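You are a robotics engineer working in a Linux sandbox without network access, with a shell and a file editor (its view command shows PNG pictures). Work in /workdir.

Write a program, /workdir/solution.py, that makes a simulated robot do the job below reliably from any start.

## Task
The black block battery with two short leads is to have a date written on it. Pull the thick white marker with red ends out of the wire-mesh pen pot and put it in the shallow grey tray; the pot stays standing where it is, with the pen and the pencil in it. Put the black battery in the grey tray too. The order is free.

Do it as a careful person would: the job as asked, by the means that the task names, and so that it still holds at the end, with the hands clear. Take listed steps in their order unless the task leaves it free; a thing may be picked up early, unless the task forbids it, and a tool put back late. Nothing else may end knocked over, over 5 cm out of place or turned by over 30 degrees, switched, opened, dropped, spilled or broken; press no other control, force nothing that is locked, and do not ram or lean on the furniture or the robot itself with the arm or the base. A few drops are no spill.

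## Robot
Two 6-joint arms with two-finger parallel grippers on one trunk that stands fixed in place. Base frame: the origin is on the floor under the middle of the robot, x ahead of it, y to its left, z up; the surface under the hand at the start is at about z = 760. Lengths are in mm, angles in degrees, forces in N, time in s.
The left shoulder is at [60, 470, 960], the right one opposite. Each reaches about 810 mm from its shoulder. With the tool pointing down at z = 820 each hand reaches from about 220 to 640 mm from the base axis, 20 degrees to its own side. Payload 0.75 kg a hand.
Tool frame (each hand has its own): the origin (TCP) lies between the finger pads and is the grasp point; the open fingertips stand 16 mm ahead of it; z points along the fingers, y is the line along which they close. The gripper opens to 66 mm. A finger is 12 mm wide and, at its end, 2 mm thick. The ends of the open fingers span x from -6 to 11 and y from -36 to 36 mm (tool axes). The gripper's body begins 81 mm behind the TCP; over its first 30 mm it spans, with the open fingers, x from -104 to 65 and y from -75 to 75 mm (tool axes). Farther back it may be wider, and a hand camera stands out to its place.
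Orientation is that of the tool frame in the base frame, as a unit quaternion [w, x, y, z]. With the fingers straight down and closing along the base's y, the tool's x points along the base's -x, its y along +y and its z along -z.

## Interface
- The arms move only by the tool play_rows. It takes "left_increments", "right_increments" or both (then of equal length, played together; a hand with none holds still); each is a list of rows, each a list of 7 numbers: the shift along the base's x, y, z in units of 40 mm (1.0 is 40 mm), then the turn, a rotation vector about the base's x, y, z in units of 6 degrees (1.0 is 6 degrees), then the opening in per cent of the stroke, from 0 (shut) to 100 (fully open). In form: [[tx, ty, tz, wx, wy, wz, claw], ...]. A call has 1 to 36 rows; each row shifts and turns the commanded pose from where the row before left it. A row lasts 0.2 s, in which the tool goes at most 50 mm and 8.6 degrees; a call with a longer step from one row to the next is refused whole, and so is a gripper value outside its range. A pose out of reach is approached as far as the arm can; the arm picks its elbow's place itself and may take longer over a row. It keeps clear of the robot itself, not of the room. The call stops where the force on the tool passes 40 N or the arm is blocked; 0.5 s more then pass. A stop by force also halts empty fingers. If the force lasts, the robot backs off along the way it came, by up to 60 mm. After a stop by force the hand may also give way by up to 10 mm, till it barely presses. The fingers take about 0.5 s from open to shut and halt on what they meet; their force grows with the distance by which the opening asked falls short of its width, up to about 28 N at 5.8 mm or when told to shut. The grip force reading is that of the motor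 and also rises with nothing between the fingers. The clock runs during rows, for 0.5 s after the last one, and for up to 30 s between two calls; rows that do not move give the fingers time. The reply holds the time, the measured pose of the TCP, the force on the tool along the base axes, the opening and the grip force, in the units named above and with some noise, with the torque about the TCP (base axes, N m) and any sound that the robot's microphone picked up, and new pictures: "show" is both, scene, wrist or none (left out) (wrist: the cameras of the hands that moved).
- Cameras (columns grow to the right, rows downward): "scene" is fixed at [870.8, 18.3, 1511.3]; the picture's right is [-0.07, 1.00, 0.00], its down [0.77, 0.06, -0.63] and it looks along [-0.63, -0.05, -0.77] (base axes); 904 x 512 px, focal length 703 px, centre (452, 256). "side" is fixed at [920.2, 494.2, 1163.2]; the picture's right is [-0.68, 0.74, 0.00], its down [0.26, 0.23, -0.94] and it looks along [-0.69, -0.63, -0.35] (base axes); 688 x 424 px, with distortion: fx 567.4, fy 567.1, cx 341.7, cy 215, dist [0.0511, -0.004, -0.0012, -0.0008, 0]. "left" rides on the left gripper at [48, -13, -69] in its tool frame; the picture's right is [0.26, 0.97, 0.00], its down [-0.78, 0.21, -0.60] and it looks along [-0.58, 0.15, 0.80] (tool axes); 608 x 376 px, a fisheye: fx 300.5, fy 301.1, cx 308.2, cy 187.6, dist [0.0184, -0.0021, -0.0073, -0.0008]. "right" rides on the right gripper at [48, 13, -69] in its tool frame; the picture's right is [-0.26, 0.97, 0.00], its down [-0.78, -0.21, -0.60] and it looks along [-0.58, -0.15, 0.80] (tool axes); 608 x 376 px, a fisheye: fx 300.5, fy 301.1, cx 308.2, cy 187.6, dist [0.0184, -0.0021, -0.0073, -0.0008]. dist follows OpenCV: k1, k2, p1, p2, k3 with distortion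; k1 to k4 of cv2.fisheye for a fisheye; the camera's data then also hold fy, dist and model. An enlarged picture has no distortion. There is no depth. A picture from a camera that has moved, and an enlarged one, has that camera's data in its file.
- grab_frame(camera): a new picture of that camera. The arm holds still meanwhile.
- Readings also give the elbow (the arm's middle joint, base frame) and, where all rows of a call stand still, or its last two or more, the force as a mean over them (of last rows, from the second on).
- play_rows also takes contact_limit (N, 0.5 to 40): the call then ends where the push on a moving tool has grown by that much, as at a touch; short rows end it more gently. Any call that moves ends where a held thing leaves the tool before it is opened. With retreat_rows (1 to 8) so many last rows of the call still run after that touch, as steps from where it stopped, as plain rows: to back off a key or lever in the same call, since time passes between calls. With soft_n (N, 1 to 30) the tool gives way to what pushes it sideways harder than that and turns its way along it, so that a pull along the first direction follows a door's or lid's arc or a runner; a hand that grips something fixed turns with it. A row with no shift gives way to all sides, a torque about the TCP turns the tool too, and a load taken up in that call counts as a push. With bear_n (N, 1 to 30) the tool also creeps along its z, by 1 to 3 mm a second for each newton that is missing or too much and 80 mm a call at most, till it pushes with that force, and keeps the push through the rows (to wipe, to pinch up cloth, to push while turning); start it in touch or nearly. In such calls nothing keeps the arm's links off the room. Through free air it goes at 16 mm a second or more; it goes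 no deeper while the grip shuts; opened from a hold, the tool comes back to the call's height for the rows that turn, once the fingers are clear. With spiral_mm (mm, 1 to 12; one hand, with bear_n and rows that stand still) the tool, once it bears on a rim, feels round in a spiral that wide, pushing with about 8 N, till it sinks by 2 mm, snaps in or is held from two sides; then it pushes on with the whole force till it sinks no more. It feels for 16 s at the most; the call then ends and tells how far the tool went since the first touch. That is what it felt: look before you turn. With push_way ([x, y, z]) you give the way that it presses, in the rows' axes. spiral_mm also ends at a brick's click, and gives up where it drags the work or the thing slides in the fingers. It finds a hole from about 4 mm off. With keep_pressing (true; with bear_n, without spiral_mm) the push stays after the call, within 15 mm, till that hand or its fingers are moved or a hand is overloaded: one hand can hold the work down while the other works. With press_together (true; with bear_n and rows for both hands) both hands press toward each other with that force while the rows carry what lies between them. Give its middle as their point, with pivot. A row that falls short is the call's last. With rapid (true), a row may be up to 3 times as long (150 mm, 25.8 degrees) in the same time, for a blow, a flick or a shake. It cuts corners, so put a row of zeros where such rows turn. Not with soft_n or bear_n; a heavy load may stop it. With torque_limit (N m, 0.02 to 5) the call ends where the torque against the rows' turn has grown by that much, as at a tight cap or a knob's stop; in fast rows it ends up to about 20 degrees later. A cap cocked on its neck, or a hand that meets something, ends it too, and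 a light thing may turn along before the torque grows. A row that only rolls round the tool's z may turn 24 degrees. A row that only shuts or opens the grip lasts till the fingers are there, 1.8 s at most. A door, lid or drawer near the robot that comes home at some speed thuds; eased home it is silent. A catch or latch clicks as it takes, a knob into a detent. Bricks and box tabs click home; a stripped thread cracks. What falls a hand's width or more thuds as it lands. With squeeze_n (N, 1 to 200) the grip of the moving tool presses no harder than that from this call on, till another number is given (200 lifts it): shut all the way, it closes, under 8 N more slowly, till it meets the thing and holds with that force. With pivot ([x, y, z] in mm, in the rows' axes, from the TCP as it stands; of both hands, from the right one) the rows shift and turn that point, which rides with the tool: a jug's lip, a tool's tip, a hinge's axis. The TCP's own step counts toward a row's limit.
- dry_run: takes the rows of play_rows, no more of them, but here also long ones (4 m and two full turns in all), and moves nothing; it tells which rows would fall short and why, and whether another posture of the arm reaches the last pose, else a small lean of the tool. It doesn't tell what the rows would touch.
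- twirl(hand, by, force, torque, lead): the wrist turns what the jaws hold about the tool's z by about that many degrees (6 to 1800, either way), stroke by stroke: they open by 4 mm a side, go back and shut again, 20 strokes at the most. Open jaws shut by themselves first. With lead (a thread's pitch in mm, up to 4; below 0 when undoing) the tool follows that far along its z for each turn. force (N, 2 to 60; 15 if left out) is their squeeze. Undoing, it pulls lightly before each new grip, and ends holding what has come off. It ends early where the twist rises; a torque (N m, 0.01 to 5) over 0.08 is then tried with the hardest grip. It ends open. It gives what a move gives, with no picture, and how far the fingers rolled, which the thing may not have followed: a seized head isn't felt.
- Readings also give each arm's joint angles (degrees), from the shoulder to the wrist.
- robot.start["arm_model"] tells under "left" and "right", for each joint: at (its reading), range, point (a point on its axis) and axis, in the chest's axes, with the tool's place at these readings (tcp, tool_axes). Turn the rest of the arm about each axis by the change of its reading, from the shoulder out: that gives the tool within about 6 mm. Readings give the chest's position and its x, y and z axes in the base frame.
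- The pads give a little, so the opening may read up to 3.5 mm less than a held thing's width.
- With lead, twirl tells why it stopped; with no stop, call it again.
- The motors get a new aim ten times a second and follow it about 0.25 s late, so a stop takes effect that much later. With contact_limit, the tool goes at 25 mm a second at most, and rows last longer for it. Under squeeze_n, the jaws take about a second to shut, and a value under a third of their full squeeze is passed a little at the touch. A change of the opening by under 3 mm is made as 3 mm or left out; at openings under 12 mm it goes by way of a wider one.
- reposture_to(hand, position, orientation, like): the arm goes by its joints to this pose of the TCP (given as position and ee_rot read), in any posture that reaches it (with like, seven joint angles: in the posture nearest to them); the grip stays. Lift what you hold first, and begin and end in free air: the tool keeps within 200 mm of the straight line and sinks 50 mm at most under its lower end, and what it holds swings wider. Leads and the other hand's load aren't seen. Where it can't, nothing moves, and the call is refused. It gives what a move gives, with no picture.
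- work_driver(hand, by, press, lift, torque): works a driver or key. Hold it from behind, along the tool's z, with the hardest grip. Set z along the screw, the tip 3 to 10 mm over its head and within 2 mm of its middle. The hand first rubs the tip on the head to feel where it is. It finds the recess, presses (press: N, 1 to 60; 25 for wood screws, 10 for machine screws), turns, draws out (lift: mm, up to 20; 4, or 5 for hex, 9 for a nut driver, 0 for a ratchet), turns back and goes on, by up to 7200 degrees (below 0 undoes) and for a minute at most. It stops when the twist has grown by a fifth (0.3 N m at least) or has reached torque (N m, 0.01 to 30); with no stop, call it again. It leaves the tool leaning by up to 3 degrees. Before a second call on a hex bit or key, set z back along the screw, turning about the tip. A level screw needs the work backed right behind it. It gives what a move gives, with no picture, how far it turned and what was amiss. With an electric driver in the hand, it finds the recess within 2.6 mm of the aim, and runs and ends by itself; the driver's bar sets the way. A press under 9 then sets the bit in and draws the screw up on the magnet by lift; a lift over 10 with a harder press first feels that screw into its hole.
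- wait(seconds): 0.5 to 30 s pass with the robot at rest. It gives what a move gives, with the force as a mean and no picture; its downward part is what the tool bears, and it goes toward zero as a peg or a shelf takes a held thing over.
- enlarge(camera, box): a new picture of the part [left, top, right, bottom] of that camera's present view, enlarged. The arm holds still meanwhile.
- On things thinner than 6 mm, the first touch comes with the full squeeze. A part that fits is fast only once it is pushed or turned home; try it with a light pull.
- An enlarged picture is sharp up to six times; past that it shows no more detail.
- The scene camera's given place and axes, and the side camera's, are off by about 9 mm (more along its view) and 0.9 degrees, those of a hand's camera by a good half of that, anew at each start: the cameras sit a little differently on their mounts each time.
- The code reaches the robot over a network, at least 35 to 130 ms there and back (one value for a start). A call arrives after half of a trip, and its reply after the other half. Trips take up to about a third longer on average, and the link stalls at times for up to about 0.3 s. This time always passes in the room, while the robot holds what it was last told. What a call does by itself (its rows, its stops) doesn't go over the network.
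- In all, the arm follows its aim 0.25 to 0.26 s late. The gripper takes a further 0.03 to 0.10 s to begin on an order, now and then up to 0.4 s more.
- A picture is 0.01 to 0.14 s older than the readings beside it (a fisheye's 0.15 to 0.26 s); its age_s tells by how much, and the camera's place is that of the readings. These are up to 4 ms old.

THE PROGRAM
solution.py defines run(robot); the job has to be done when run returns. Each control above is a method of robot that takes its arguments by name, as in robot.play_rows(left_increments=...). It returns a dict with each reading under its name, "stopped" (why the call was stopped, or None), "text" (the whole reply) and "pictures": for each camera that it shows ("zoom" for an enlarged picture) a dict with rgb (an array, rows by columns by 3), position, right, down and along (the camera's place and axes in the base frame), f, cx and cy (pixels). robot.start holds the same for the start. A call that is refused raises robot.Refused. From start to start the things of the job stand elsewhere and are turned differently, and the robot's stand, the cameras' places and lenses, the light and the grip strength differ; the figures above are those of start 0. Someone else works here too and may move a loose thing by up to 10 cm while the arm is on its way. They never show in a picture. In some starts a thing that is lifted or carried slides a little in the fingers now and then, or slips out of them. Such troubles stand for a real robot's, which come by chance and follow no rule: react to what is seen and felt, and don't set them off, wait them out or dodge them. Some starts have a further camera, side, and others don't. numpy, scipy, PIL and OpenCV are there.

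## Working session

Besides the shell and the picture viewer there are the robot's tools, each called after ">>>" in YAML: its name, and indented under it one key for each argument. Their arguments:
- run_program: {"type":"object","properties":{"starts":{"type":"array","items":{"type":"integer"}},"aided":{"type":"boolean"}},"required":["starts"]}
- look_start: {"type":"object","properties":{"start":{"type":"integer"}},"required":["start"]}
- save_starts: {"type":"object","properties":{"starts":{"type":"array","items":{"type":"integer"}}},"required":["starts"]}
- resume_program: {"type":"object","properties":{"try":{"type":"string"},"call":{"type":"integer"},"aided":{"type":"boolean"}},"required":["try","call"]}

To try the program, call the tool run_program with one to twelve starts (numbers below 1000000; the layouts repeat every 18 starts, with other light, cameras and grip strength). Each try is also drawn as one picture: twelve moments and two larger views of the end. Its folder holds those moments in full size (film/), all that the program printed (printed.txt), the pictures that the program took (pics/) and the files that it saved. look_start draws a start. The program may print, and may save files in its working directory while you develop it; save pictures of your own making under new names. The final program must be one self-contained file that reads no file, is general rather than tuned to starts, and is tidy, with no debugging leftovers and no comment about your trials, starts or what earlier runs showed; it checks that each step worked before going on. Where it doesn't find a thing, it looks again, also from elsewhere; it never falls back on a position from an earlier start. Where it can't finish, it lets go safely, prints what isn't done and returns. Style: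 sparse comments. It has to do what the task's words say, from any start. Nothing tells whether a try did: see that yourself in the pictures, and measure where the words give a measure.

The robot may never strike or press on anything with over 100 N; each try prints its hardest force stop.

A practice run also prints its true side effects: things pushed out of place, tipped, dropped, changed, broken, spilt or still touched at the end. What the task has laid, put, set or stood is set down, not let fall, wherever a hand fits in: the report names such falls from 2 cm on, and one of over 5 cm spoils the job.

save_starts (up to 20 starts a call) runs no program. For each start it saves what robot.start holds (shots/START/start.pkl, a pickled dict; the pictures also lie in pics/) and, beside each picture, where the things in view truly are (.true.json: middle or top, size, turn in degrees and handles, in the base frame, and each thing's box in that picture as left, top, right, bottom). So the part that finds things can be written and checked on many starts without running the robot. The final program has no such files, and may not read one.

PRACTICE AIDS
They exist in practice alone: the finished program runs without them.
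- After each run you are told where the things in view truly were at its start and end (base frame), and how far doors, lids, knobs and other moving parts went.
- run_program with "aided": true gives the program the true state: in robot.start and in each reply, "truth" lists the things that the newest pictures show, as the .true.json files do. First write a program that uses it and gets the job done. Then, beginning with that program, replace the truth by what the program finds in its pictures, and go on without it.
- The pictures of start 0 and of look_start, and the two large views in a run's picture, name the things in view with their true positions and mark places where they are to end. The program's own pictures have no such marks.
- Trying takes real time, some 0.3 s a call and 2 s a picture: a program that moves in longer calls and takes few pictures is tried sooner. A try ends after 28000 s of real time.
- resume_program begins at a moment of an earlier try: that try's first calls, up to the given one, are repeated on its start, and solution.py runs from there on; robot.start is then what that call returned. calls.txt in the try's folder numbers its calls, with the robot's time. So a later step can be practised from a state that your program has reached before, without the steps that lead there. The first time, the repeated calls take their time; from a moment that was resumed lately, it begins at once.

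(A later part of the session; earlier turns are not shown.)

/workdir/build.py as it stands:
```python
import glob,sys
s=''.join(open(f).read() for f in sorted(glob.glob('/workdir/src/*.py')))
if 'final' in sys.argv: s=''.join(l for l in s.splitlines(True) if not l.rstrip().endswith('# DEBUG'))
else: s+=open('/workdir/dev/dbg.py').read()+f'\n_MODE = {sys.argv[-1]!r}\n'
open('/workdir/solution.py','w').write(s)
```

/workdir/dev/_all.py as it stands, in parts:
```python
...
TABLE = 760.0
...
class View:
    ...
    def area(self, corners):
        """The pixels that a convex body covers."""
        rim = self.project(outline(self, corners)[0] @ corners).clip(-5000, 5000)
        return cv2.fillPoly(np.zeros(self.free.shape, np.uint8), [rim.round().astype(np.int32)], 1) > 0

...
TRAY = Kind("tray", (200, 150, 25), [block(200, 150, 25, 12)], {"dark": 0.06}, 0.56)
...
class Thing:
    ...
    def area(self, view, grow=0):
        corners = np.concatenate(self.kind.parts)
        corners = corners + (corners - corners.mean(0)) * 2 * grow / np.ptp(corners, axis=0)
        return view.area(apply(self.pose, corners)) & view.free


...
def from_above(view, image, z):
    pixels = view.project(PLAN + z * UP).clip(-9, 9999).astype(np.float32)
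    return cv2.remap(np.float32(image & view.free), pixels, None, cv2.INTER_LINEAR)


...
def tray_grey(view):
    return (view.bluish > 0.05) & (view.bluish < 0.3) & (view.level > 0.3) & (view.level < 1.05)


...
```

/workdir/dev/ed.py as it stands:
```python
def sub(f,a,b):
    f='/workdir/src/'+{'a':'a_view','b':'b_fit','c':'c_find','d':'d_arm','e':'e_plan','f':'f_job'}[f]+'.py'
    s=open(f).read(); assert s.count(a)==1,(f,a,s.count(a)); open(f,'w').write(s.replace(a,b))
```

```bash
cd /workdir; cat src/c_find.py; cat dev/e17.py; cat dev/pl2.py; cat dev/l_.txt | tr '\n' ' '
```

```text
@dataclass(frozen=True, eq=False)
class Kind:
    """A thing's size (x is its long axis), and the convex parts that stand out in a View's channels by these contrasts."""
    name: str
    size: tuple
    parts: list
    contrasts: dict
    sure: float


BATTERY = Kind("battery", (42, 20.5, 20), [block(42, 20.5, 20)], {"dark": 0.12}, 0.72)
MARKER = Kind("marker", (135, 17, 17), [], {"red": 0.15, "red_light": 0.08}, 0.5)
TRAY = Kind("tray", (200, 150, 25), [block(200, 150, 25, 12)], {"dark": 0.06}, 0.56)
POT = Kind("pot", (80, 80, 98), [cylinder(39.5, -49, 49)], {"dark": 0.05}, 0.55)
PEN = Kind("pen", (142, 11, 11), [], {}, 0.5)
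PENCIL = Kind("pencil", (172, 8, 8), [], {}, 0.5)
CAP, PLUG = (9, -20.5, -66.5), (8.35, 60, 67.5)  # the marker's red ends: radius, inner and outer rim
TRAY_FLOOR = (97, 72)
FLOOR = TABLE + 4
POT_RIM = TABLE + POT.size[2]
POT_INSIDE = 37.5


@dataclass(frozen=True, eq=False)
class Thing:
    kind: Kind
    pose: np.ndarray
    score: float = 0.0

    @property
    def centre(self):
        return self.pose[:3, 3]

    @property
    def axis(self):
        return self.pose[:3, 0]

    @property
    def upright(self):
        return abs(self.axis[2]) > 0.6

    def moved(self, shift, swing=(0, 0, 0)):
        axes = Rotation.from_rotvec(swing, degrees=True).as_matrix() @ self.pose[:3, :3]
        return replace(self, pose=pose(self.centre + shift, axes))

    def scored(self, factor):
        return replace(self, score=float(self.score * factor))

    def corners(self, change):
        moved = self.moved(change[:3], change[3:])
        return [apply(moved.pose, part) for part in self.kind.parts]

    def fitted(self, view, reach, spread=(20, 20, 0.1, 0.1, 0.1, 15), least_seen=1.0):
        thing = self
        for (channel, contrast), span in zip(self.kind.contrasts.items(), (reach, 0)):
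            change, support = fit(view, getattr(view, channel), thing.corners, spread, span, contrast, least_seen)
            thing = replace(thing.moved(change[:3], change[3:]), score=support)
        return thing

    def area(self, view, grow=0):
        corners = np.concatenate(self.kind.parts)
        corners = corners + (corners - corners.mean(0)) * 2 * grow / np.ptp(corners, axis=0)
        return view.area(apply(self.pose, corners)) & view.free


def mean(values):
    return values.mean() if values.size else 0.0


def best(things):
    return max(things, key=lambda thing: thing.score, default=None)


def apart(a, b):
    return norm((a - b)[..., :2], axis=-1)


def standing(kind, spot, yaw=0.0):
    return Thing(kind, pose([spot[0], spot[1], TABLE + kind.size[2] / 2], turn(UP, yaw)))


def plug_of(marker):
    return marker.centre + 63.5 * marker.axis


def levelled(thing):
    """The thing turned the least bit that puts one of its faces flat."""
    normals = np.concatenate([thing.pose[:3, :3].T, -thing.pose[:3, :3].T])
    top = normals[normals[:, 2].argmax()]
    return thing.moved(0, unit(np.cross(top, UP)) * np.degrees(np.arccos(min(top[2], 1))))


CELL = 4
PLAN = grid(range(-100, 900, CELL), range(-1250, 1250, CELL), [0]).reshape(1000 // CELL, -1, 3)
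STENCIL = grid(*[range(-140, 141, CELL)] * 2, [0]).reshape(280 // CELL + 1, -1, 3)


def from_above(view, image, z):
    pixels = view.project(PLAN + z * UP).clip(-9, 9999).astype(np.float32)
    return cv2.remap(np.float32(image & view.free), pixels, None, cv2.INTER_LINEAR)


def share(plan, stencil):
    return cv2.filter2D(plan, -1, np.float32(stencil / stencil.sum()), borderType=cv2.BORDER_CONSTANT)


def peaks(score, least, count=3):
    cells = np.argwhere((score == ndimage.maximum_filter(score, 21)) & (score > least))
    return sorted(map(tuple, cells), key=lambda cell: -score[cell])[:count]


def blobs(mask):
    mask = ndimage.binary_opening(mask, np.ones((3, 3)))
    _, _, stats, middles = cv2.connectedComponentsWithStats(mask.astype(np.uint8))
    return zip(middles[1:], stats[1:, cv2.CC_STAT_AREA])


def spots(view, mask, smallest, largest):
    """Places just over the table, within an arm's reach, of the mask's blobs of this many square millimetres."""
    for middle, area in blobs(mask & view.free):
        spot = view.at_height(middle, TABLE + 10)
        near = spot[0] > -100 and np.hypot(spot[0] - 60, abs(spot[1]) - 470) < 850
        if near and smallest < area / view.scale(spot) ** 2 < largest:
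            yield spot


def from_all_sides(judge, thing, step, yaws):
    """A shadow or a gleam can draw an outline aside, so a middling fit is begun anew round about."""
    if not 0.15 < thing.score < 0.85:
        return thing
    return best([thing, *(judge(thing.moved(step * heading(way), yaw * UP)) for way in range(0, 360, 60) for yaw in yaws)])


def tray_grey(view):
    return (view.bluish > 0.05) & (view.bluish < 0.3) & (view.level > 0.3) & (view.level < 1.05)


def judged_tray(view, tray, reach=20, **how):
    tray = tray.fitted(view, reach, **how)
    return tray.scored(min(1.0, 2 * mean(tray_grey(view)[tray.area(view, -10)])))


def find_tray(view):
    def judged(guess, reach=20):
        tray = judged_tray(view, guess, reach, spread=(20, 20, 8, 0.5, 0.5, 15))
        return levelled(tray.moved(view.at_height(view.project(tray.centre), guess.centre[2]) - tray.centre))

    grey = from_above(view, tray_grey(view), TABLE + 12)
    yaws, scores = np.arange(0.0, 180, 10), []
    for yaw in yaws:
        beyond = (np.abs(STENCIL @ turn(UP, yaw))[..., :2] - (100, 75)).max(-1)
        scores.append(share(grey, beyond < 0) - 0.7 * share(grey, (beyond > 10) & (beyond < 25)))
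    yaw = yaws[np.argmax(scores, 0)]
    tray = best(judged(standing(TRAY, PLAN[cell], yaw[cell] + turned))
                for cell in peaks(np.max(scores, 0), 0.2, 2) for turned in (0, 45, 90, 135))
    return tray and from_all_sides(partial(judged, reach=6), from_all_sides(judged, tray, 28, (0, 90)), 6, (0,))


def judged_pot(view, pot, reach=12):
    pot = pot.fitted(view, reach)
    upper, level = pot.moved(25 * UP).area(view), view.level[pot.area(view, -4)]
    sticks = sum(min(1.0, (colour[upper] > 0.15).sum() / view.scale(pot.centre) ** 2 / 60)
                 for colour in (view.yellow, view.blue))
    return pot.scored((0.3 + 0.35 * sticks) * min(1.0, 1.5 * mean((level > 0.2) & (level < 0.85))))


def find_pots(view):
    soft = cv2.GaussianBlur(view.level, (0, 0), 1.5)
    grey, bare = (soft > 0.2) & (soft < 0.8) & ~((view.bluish > 0.08) & tray_grey(view)), soft > 0.8
    radius = norm(STENCIL, axis=-1)
    score = sum(share(from_above(view, grey, TABLE + z), radius < 36) for z in (5, 45, 90)) / 3
    score += 0.7 * share(from_above(view, bare, TABLE + 10), (radius > 46) & (radius < 58))
    for colour in (view.yellow, view.blue):
        score += 0.15 * np.minimum(1, 40 * share(from_above(view, colour > 0.15, TABLE + 100), radius < 48))
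    return [judged_pot(view, standing(POT, PLAN[cell] + step * unit(PLAN[cell] - view.eye * (1, 1, 0))))
            for cell in peaks(score, 0.7) for step in (-18, 0, 18)]


def judged_battery(view, battery, reach=5, **how):
    battery = battery.fitted(view, reach, **how)
    black = (view.level < 0.5) & (np.ptp(view.tone, axis=2) < 0.3 * view.level + 0.04)
    body, around = battery.area(view, -2), battery.area(view, 12) & ~battery.area(view, 3)
    alone = mean(view.level[around] > 1.6 * mean(view.level[body]) + 0.05)
    lead = min(1.0, (view.red[around | body] > 0.25).sum() / view.scale(battery.centre) ** 2 / 6)
    return battery.scored(min(1.0, mean(black[body]) / 0.85) ** 2 * np.clip((alone - 0.4) / 0.35, 0, 1)
                          * (0.9 + 0.1 * lead))


def battery_about(view, guess, reach=5, **how):
    battery = judged_battery(view, guess, reach, **how)
    return from_all_sides(partial(judged_battery, view, reach=4, **how), battery, 6, (-10, 10))


def battery_at(view, spot, **how):
    guesses = [standing(BATTERY, spot, yaw) for yaw in np.arange(0.0, 180, 15)]
    return battery_about(view, min(guesses, key=lambda guess: mean(view.level[guess.area(view)])), **how)


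def find_batteries(view, **how):
    found = []
    for limit in (0.25, 0.45):
        for spot in spots(view, view.level < limit, 400, 2200):
            if not any(other.score > 0.6 and apart(other.centre, spot) < 15 for other in found):
                found.append(battery_at(view, spot, **how))
    return found


def stick(kind, foot, way, score=0.0):
    across = unit(np.cross(UP, way + 1e-3 * AHEAD))
    up = unit(np.cross(way, across))
    return Thing(kind, pose(foot + kind.size[0] / 2 * way, np.stack([way, np.cross(up, way), up], 1)), score)


def colour_along(view, colour, feet, ways, *stretches):
    """How strongly a colour shows at each set of distances along the lines from these feet."""
    colour = cv2.GaussianBlur(colour, (0, 0), 3 * view.scale(feet.mean(0)))
    return [np.mean([view.sample(colour, feet + step * ways) for step in steps], 0) for steps in stretches]


def likeliest_marker(view, feet, ways, odds):
    """Of the markers that run from these feet along these ways, the one whose red ends the picture shows best."""
    along = ((view.eye - feet) * ways).sum(1, keepdims=True)
    near = feet + 7 * (along < 131) * unit(view.eye - feet - along * ways)
    red = (view.red - view.yellow.clip(0)).clip(0, 0.6)
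    cap, plug, rest = colour_along(view, red, near, ways, range(5, 45, 9), (131,), (-14, 60, 85, 112, 147))
    plug[~view.shows(view.project(near + 131 * ways))] = 0.1
    pick = np.argmax(odds * np.sqrt((cap + 0.05) * (plug + 1e-3)) * (1 - rest))
    return stick(MARKER, feet[pick], ways[pick])


def tinted(view, tint, marker, start, end, unseen=1.0):
    """How well a stretch of the marker's near side has a tint, from 0 to 1; a gleam may cover some of it."""
    side = unit(np.cross(marker.axis, view.eye - marker.centre))
    flank = grid(np.linspace(start, end, 6), (-4, 0, 4), [7.5]) @ [marker.axis, side, np.cross(side, marker.axis)]
    pixels = view.project(marker.centre + flank)
    pixels = pixels[view.shows(pixels)].round().astype(int)
    return min(1.0, tint[pixels[:, 1], pixels[:, 0]].mean() / 0.75) if len(pixels) else unseen


def red_end(eye, radius, inner, outer):
    """Its outline as it shows from a place in the marker's frame; the barrel hides the far side of the inner rim."""
    facing, half = bearing_of(eye[1:]), np.degrees(np.arccos(min(radius / norm(eye[1:]), 1)))
    first = heading(facing + np.linspace(half, -half, 13)) * radius + inner * UP
    second = heading(facing + np.linspace(-half, half - 360 * (eye[0] / outer > 1), 13)) * radius + outer * UP
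    return np.vstack([first, second, first[0]])[::int(np.sign(outer)), [2, 0, 1]]


def fitted_ends(view, marker, ends, *args, **how):
    eye = apply(inv(marker.pose), view.eye[None])[0]
    shown = replace(marker, kind=replace(MARKER, parts=[red_end(eye, *end) for end in ends]))
    return replace(shown.fitted(view, *args, **how), kind=MARKER)


def judged_plug(view, marker, reach, spread=(12, 12, 12, 0.1, 0.1, 0.1)):
    marker = fitted_ends(view, marker, [PLUG], reach, spread, 0.7)
    return marker.scored(tinted(view, view.red > 0.25, marker, 62, 66, 0))


def judged_marker(view, marker, reach=5, **how):
    marker = fitted_ends(view, marker, [CAP, PLUG], reach, **how)
    red = (view.red > 0.25) & (view.yellow < 0.2)
    white = (view.level > 0.4) & (np.ptp(view.tone, axis=2) < 0.25 * view.level)
    return marker.scored(np.prod([tinted(view, tint, marker, *stretch)
                                  for tint, stretch in ((red, (-60, -26)), (white, (-10, 52)), (red, (62, 66)))]))


def stands_in(pot, kind):
    """The feet and ways of a stick that stands free on the pot's floor, or leans on its rim."""
    room = POT_INSIDE - kind.size[1] / 2
    places = grid(*[range(-34, 35, 4)] * 2, [0])
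    places = places[norm(places, axis=1) <= room]
    rests = room * heading(np.arange(0, 360, 10)) + (POT_RIM - FLOOR) * UP
    ways = np.concatenate([np.tile(UP, (len(places), 1)), unit(rests[:, None] - places).reshape(-1, 3)])
    return np.tile(places, (len(rests) + 1, 1)) + [*pot.centre[:2], FLOOR], ways


def marker_in_pot(view, pot):
    feet, ways = stands_in(pot, MARKER)
    guess = likeliest_marker(view, feet, ways, np.where(ways[:, 2] == 1, 1.15, 1))
    judged = partial(judged_plug, view, reach=4, spread=(4, 4, 2, 0.1, 0.1, 0.1))
    marker = from_all_sides(judged, judged(guess), 5, (0,))
    return marker.scored(0.6 + 0.4 * tinted(view, view.red > 0.12, marker, -55, -26))


def pens_in_pot(view, pot):
    """The pen and the pencil; a stretch that another stick may hide counts a little."""
    sticks = np.max([view.blue, view.yellow, view.red], 0) > 0.15
    for kind, colour, start, end in ((PEN, view.blue, 47, 134), (PENCIL, view.yellow, 12, 146)):
        feet, ways = stands_in(pot, kind)
        middle, ends, beyond = colour_along(view, np.maximum(colour > 0.15, 0.2 * sticks), feet, ways,
                                            np.linspace(start, end, 12), (start + 5, end - 5), (start - 5, end + 5))
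        score = (middle + ends - beyond) / 1.5
        yield stick(kind, feet[score.argmax()], ways[score.argmax()], score.max())


def lying_marker(view, cap, yaws=range(0, 360, 3), **how):
    """A marker with its cap about here; one end may lie up on something."""
    yaw, slope, rise, back = grid(yaws, (0, -0.17, 0.17), (0, -12, 12), (16, 23, 30)).T
    ways, sight = unit(heading(yaw) + slope[:, None] * UP), cap - view.eye
    feet = cap + (rise - 108 * np.minimum(slope, 0))[:, None] * sight / sight[2] - back[:, None] * ways
    guess = likeliest_marker(view, feet, ways, 0.85 ** (slope != 0) * 0.93 ** (rise != 0))
    return judged_marker(view, guess, **{"spread": (10, 10, 4, 3, 3, 6), **how})


def find_lying_markers(view, **how):
    return [lying_marker(view, cap, **how) for cap in spots(view, view.red > 0.25, 180, 1300)]


def find_plugs(view, marker):
    """The marker shifted so that its plug lies on one of the red blobs."""
    plug = plug_of(marker)
    found = []
    for middle, area in blobs((view.red > 0.25) & view.free):
        ray = view.ray(middle)
        spot = view.eye + ray * ((plug - view.eye) @ ray)
        if norm(spot - plug) < 130 and 50 < area / view.scale(spot) ** 2 < 700:
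            found.append(judged_plug(view, marker.moved(spot - plug), 6))
    return found
from rl import *
from pl import things as true_things, Fake
ims=[]
for d in sys.argv[1:]:
    L=runlog(d);i=int(d.split('start')[1]);p=lay(i%18)['pen pot']
    k=[k for k,l in enumerate(L) if l[0]=='grab_frame' and 'scene' in l[2]['pictures']][-1]
    J=Job(Fake(i%18));v=View(pic(d,L,k));last=[l[2] for l in L[:k] if 'left_position' in l[2]][-1]
    for a in J.arms: a.note(last)
    th=true_things(i%18);t=true_at(L,k,'parts tray');th[TRAY]=standing(TRAY,t['centre'],t['yaw'])
    pot=best(find_pots(v));sh=(pot.centre-p['centre'])*(1,1,0);sh*=norm(sh)<60
    J.things.update(th);J.things.shift(sh);J.things.chart(v,[l for a in J.arms for l in a.links()]);P=J.things.clutter
    im=np.uint8(255*np.clip(v.picture['rgb']/v.white.mean()*.8,0,1)**.8)[...,::-1].copy()
    for q in P:
        x,y=v.project(q).round().astype(int);cv2.circle(im,(int(x),int(y)),2,{800:(0,255,0),825:(0,255,255),850:(0,0,255)}[int(q[2])],-1)
    cv2.putText(im,d,(5,25),0,.8,(0,255,0),2);ims.append(cv2.resize(im,(500,283),interpolation=cv2.INTER_AREA))
while len(ims)%3: ims.append(ims[0]*0)
cv2.imwrite('v/sh.png',np.vstack([np.hstack(ims[i:i+3]) for i in range(0,len(ims),3)]))
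# offline: plans and carrying paths with the chart from a run's scene picture
from rl import *
from pl import things as true_things, Fake
import time
S.debug=lambda *a:0
def run(d):
    L=runlog(d);i=int(d.split('start')[1]);p=lay(i%18)['pen pot'];R=turn(UP,p['yaw']+90)
    c=np.array(p['centre'])*(1,1,0)+R@[150,320,0];torch=c+np.concatenate([cylinder(15,z,z+15) for z in (775,805,837)])
    k=[k for k,l in enumerate(L) if l[0]=='grab_frame' and 'scene' in l[2]['pictures']][-1]
    J=Job(Fake(i%18));v=View(pic(d,L,k));last=[l[2] for l in L[:k] if 'left_position' in l[2]][-1]
    for a in J.arms: a.note(last)
    th=true_things(i%18);t=true_at(L,k,'parts tray');th[TRAY]=standing(TRAY,t['centre'],t['yaw'])
    pot=best(find_pots(v));sh=(pot.centre-p['centre'])*(1,1,0);sh*=norm(sh)<60
    J.things.update(th);J.things.shift(sh);J.things.chart(v,[l for a in J.arms for l in a.links()]);J.things.shift(-sh)
    top=J.things.clutter[J.things.clutter[:,2]>845]
    print('---',d,i%18,'points',len(J.things.clutter),'torch',apart(top,c).min().round())
    for kd in (BATTERY,BATTERY,BATTERY,MARKER):
        if J.things.stowed(kd): continue
        t0=time.time();th=J.things[kd];g,pl=J.plan(th);held=squeezed(th,g.pose);arm=g.arm
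        cost,goal=rest(g,held,J.things,pl);del J.things[kd];t1=time.time()
        arm.held=held;arm.opening=0;arm.width=kd.size[1]
        arm.pose=pose(-70*unit(g.pose[:3,2]*(1,1,0)))@raised(g.pose,121) if th.upright else raised(g.pose,45);sl0=arm.slack(arm.pose)
        got={};arm.settle=lambda goal,w,step,**c:got.update(c);arm.reposture=lambda g:got.update(vias=(),spin='REPOSTURE')
        up=raised(goal,carrying_height(kd));arm.travel(up,J.things.obstacles())
        P=path(arm.pose,up,np.linspace(0,1,120),got['vias'],got['spin'] if got['spin']!='REPOSTURE' else 0)
        obs=[torch,surface(J.things[POT]),surface(J.things[TRAY]),SHELF]
        print('  ',kd.name[:3],arm.side[0],'T' if pl else 'R','c',round(g.cost),round(cost),'sl',sl0.round(),arm.slack(goal).round(),'len',norm(np.diff(P[:,:3,3],axis=0),axis=1).sum().round(),'spin',got['spin'],'zmax',P[:,2,3].max().round(),'gaps',arm.gaps(P,obs,arm.width,held).min(1).round(),'rest torch',arm.gaps(goal[None],[torch],30,held).round().item(),f'{t1-t0:.1f}+{time.time()-t1:.1f}s')
        J.things[kd]=Thing(kd,goal@held.pose);arm.held=None
for d in sys.argv[1:]: run(d)
020_start222 020_start224 020_start225 020_start226 020_start227 020_start228 020_start229 020_start230 020_start231 020_start232 021_start231 021_start233 021_start234 021_start235 021_start236 021_start237 021_start238 021_start239 
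```

```bash
cd /workdir/dev; cat > e_.py <<'EOF'
from ed import sub
sub('e','''        known = np.any([view.area(body) for body in [*map(surface, self.values()), *links]], 0)
        clear = ndimage.binary_erosion(plain, iterations=3, border_value=1) | ndimage.binary_dilation(known, iterations=20)
        hidden, bounds = from_above(view, white | tray_grey(view), TABLE)[::6, ::6].cumsum(0) > 2.5, []  # past the near edge
''','''        known = np.any([view.area(body) for body in [*map(surface, self.values()), *links]], 0)
        clear = ndimage.binary_erosion(plain, iterations=3, border_value=1) | ndimage.binary_dilation(known, iterations=20)
        top = white | (TRAY in self and self[TRAY].area(view))
        hidden, bounds = from_above(view, top, TABLE)[::6, ::6].cumsum(0) > 2.5, []  # past the table's near edge
''')
EOF
python e_.py; cd ..; python build.py; cd dev; cd ..; OMP_NUM_THREADS=1 python dev/e17.py 020_start226 020_start228 021_start234 021_start237 020_start222 020_start224 021_start233 021_start236 021_start239 2>&1 | tail
```

```text
(no output)
```

View /workdir/v/sh.png

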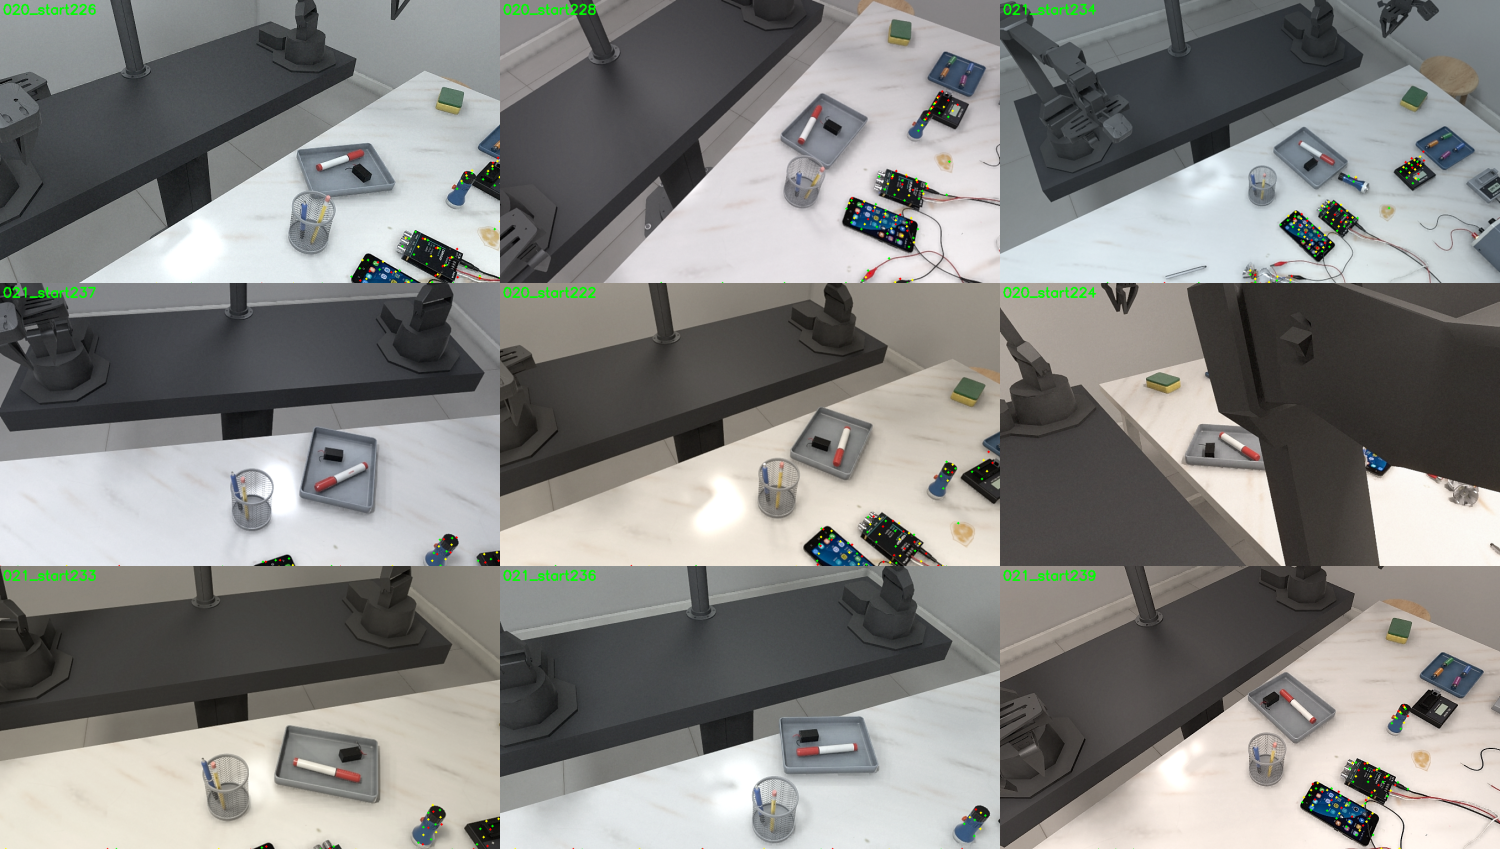

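```bash
cd /workdir; OMP_NUM_THREADS=1 python dev/pl2.py $(cat dev/l_.txt) 2>&1 | cut -c1-170
```

```text
--- 020_start222 6 points 126 torch 16.0
   bat r R c 12 0 sl 55.0 70.0 len 235.0 spin 0 zmax 831.0 gaps [372.  15. 100.  73.] rest torch 368.0 1.0+0.2s
   bat l T c 0 8 sl 54.0 57.0 len 261.0 spin 0 zmax 832.0 gaps [155.  43.  26.  51.] rest torch 149.0 1.4+0.2s
   mar l T c 31 21 sl 53.0 27.0 len 270.0 spin -360 zmax 1005.0 gaps [182.  32.  74. 112.] rest torch 190.0 5.4+0.1s
--- 020_start224 8 points 27 torch 507.0
   bat r R c 27 2 sl 31.0 48.0 len 242.0 spin 360 zmax 836.0 gaps [281.  29.  48.  37.] rest torch 275.0 1.9+0.1s
   bat l T c 16 8 sl 71.0 69.0 len 115.0 spin 0 zmax 832.0 gaps [194.  86.  28.  67.] rest torch 189.0 1.1+0.2s
   mar l T c 31 18 sl 53.0 44.0 len 204.0 spin 0 zmax 1005.0 gaps [130.  32.  65. 176.] rest torch 98.0 4.2+0.1s
--- 020_start225 9 points 251 torch 7.0
   bat l T c 19 5 sl 31.0 39.0 len 605.0 spin 0 zmax 840.0 gaps [154.  42.  25.  78.] rest torch 142.0 0.5+0.3s
   mar l T c 25 18 sl 53.0 30.0 len 242.0 spin 0 zmax 1005.0 gaps [186.  30.  42.  93.] rest torch 205.0 5.7+0.1s
--- 020_start226 10 points 155 torch 13.0
   bat r R c 2 1 sl 89.0 27.0 len 234.0 spin 0 zmax 830.0 gaps [316.  28.  75.  85.] rest torch 308.0 1.3+0.1s
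   bat l T c 1 8 sl 35.0 86.0 len 251.0 spin 0 zmax 832.0 gaps [136.  34.  26. 110.] rest torch 127.0 1.1+0.1s
   mar l T c 24 21 sl 48.0 41.0 len 174.0 spin 0 zmax 998.0 gaps [194.  32.  70. 162.] rest torch 199.0 5.9+0.1s
--- 020_start227 11 points 177 torch 11.0
   bat r R c 2 0 sl 69.0 69.0 len 381.0 spin 0 zmax 830.0 gaps [347.  24. 106.  50.] rest torch 370.0 1.7+0.2s
   bat l T c 2 8 sl 31.0 66.0 len 302.0 spin 0 zmax 888.0 gaps [185.  44.  41.  38.] rest torch 178.0 1.6+0.2s
   mar l T c 25 31 sl 34.0 32.0 len 263.0 spin 360 zmax 1001.0 gaps [154.  24.  72. 115.] rest torch 133.0 5.8+0.1s
--- 020_start228 12 points 190 torch 9.0
   bat r R c 10 0 sl 70.0 43.0 len 316.0 spin 0 zmax 832.0 gaps [336.  28.  51.  79.] rest torch 331.0 1.2+0.2s
   bat l T c 9 8 sl 68.0 30.0 len 213.0 spin 0 zmax 832.0 gaps [195.  31.  26.  52.] rest torch 190.0 1.3+0.1s
   mar l T c 28 20 sl 47.0 52.0 len 194.0 spin 360 zmax 1000.0 gaps [131.  31.  74. 203.] rest torch 99.0 5.8+0.1s
--- 020_start229 13 points 128 torch 13.0
   bat r T c 22 15 sl 64.0 34.0 len 555.0 spin 0 zmax 895.0 gaps [241.  25.  35.  42.] rest torch 224.0 3.6+0.2s
   mar l T c 35 30 sl 53.0 9.0 len 262.0 spin 0 zmax 1000.0 gaps [175.  33.  73.  86.] rest torch 190.0 5.7+0.1s
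--- 020_start230 14 points 146 torch 17.0
   bat r T c 37 18 sl 24.0 27.0 len 431.0 spin 0 zmax 892.0 gaps [171.   9.  35.  30.] rest torch 171.0 2.3+0.3s
   mar l T c 28 25 sl 44.0 26.0 len 248.0 spin 0 zmax 1005.0 gaps [116.  33.  51.  98.] rest torch 118.0 4.0+0.1s
--- 020_start231 15 points 164 torch 32.0
   bat r T c 21 36 sl 68.0 12.0 len 474.0 spin -360 zmax 887.0 gaps [144.  34.  33.  27.] rest torch 144.0 2.1+0.2s
   mar l T c 32 36 sl 46.0 16.0 len 282.0 spin 0 zmax 1000.0 gaps [ 97.  33.  63. 130.] rest torch 106.0 5.9+0.1s
--- 020_start232 16 points 146 torch 15.0
   bat r R c 2 1 sl 76.0 37.0 len 241.0 spin 0 zmax 830.0 gaps [325.  34.  53.  69.] rest torch 317.0 1.2+0.1s
   bat l T c 5 8 sl 30.0 68.0 len 189.0 spin 0 zmax 832.0 gaps [236.  33.  28. 129.] rest torch 230.0 1.4+0.2s
   mar l T c 26 23 sl 48.0 54.0 len 191.0 spin 360 zmax 1001.0 gaps [146.  31.  73. 192.] rest torch 125.0 6.8+0.1s
--- 021_start231 15 points 157 torch 15.0
   bat r T c 21 36 sl 68.0 13.0 len 472.0 spin -360 zmax 887.0 gaps [142.  34.  33.  29.] rest torch 142.0 2.3+0.3s
   mar l T c 32 36 sl 46.0 17.0 len 280.0 spin 0 zmax 1000.0 gaps [ 96.  33.  62. 132.] rest torch 105.0 6.1+0.1s
--- 021_start233 17 points 126 torch 10.0
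   bat r T c 24 22 sl 59.0 23.0 len 447.0 spin 0 zmax 891.0 gaps [226.  35.  36.  43.] rest torch 223.0 1.8+0.2s
   mar l T c 26 14 sl 31.0 68.0 len 207.0 spin 360 zmax 1001.0 gaps [ 98.  31.  73. 217.] rest torch 64.0 4.1+0.1s
--- 021_start234 0 points 152 torch 72.0
   bat r R c 0 0 sl 67.0 46.0 len 432.0 spin 0 zmax 828.0 gaps [327.  30.  71.  84.] rest torch 324.0 1.2+0.2s
   bat l T c 2 8 sl 60.0 30.0 len 384.0 spin 0 zmax 889.0 gaps [129.  45.  41.  43.] rest torch 118.0 1.4+0.2s
   mar l T c 25 20 sl 34.0 55.0 len 196.0 spin 0 zmax 1005.0 gaps [125.  32.  73. 106.] rest torch 125.0 4.6+0.1s
--- 021_start235 1 points 110 torch 12.0
   bat r R c 2 0 sl 57.0 33.0 len 277.0 spin 0 zmax 830.0 gaps [324.  36.  87.  86.] rest torch 316.0 1.3+0.1s
   bat l T c 0 8 sl 46.0 87.0 len 256.0 spin 0 zmax 832.0 gaps [111.  32.  28. 111.] rest torch 91.0 1.4+0.1s
   mar l T c 24 23 sl 48.0 30.0 len 164.0 spin 0 zmax 998.0 gaps [208.  32.  74. 194.] rest torch 211.0 5.8+0.1s
--- 021_start236 2 points 120 torch 12.0
   bat r T c 7 14 sl 64.0 42.0 len 353.0 spin 0 zmax 890.0 gaps [266.  50.  39.  83.] rest torch 251.0 2.8+0.2s
   mar l T c 26 14 sl 31.0 54.0 len 225.0 spin 360 zmax 1001.0 gaps [181.  31.  74.  99.] rest torch 190.0 4.3+0.1s
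--- 021_start237 3 points 139 torch 5.0
   bat r R c 0 0 sl 96.0 27.0 len 355.0 spin 0 zmax 828.0 gaps [323.  32.  79.  81.] rest torch 319.0 1.0+0.2s
   bat l T c 0 8 sl 45.0 85.0 len 160.0 spin 0 zmax 832.0 gaps [184.  37.  28.  80.] rest torch 179.0 1.6+0.1s
   mar l T c 31 17 sl 53.0 34.0 len 234.0 spin 0 zmax 1005.0 gaps [144.  33.  73. 103.] rest torch 171.0 4.9+0.1s
--- 021_start238 4 points 143 torch 5.0
   bat r T c 49 18 sl 28.0 27.0 len 556.0 spin 0 zmax 895.0 gaps [190.  12.  33.  49.] rest torch 176.0 3.4+0.3s
   mar l T c 31 15 sl 45.0 40.0 len 203.0 spin 0 zmax 1005.0 gaps [ 92.  33.  68. 147.] rest torch 52.0 5.2+0.1s
--- 021_start239 5 points 135 torch 4.0
   bat r T c 58 5 sl 30.0 33.0 len 539.0 spin 0 zmax 895.0 gaps [188.  14.  42.  57.] rest torch 178.0 0.6+0.2s
   mar l T c 39 14 sl 34.0 45.0 len 208.0 spin 0 zmax 1008.0 gaps [171.  33.  74.  78.] rest torch 225.0 6.2+0.1s
```

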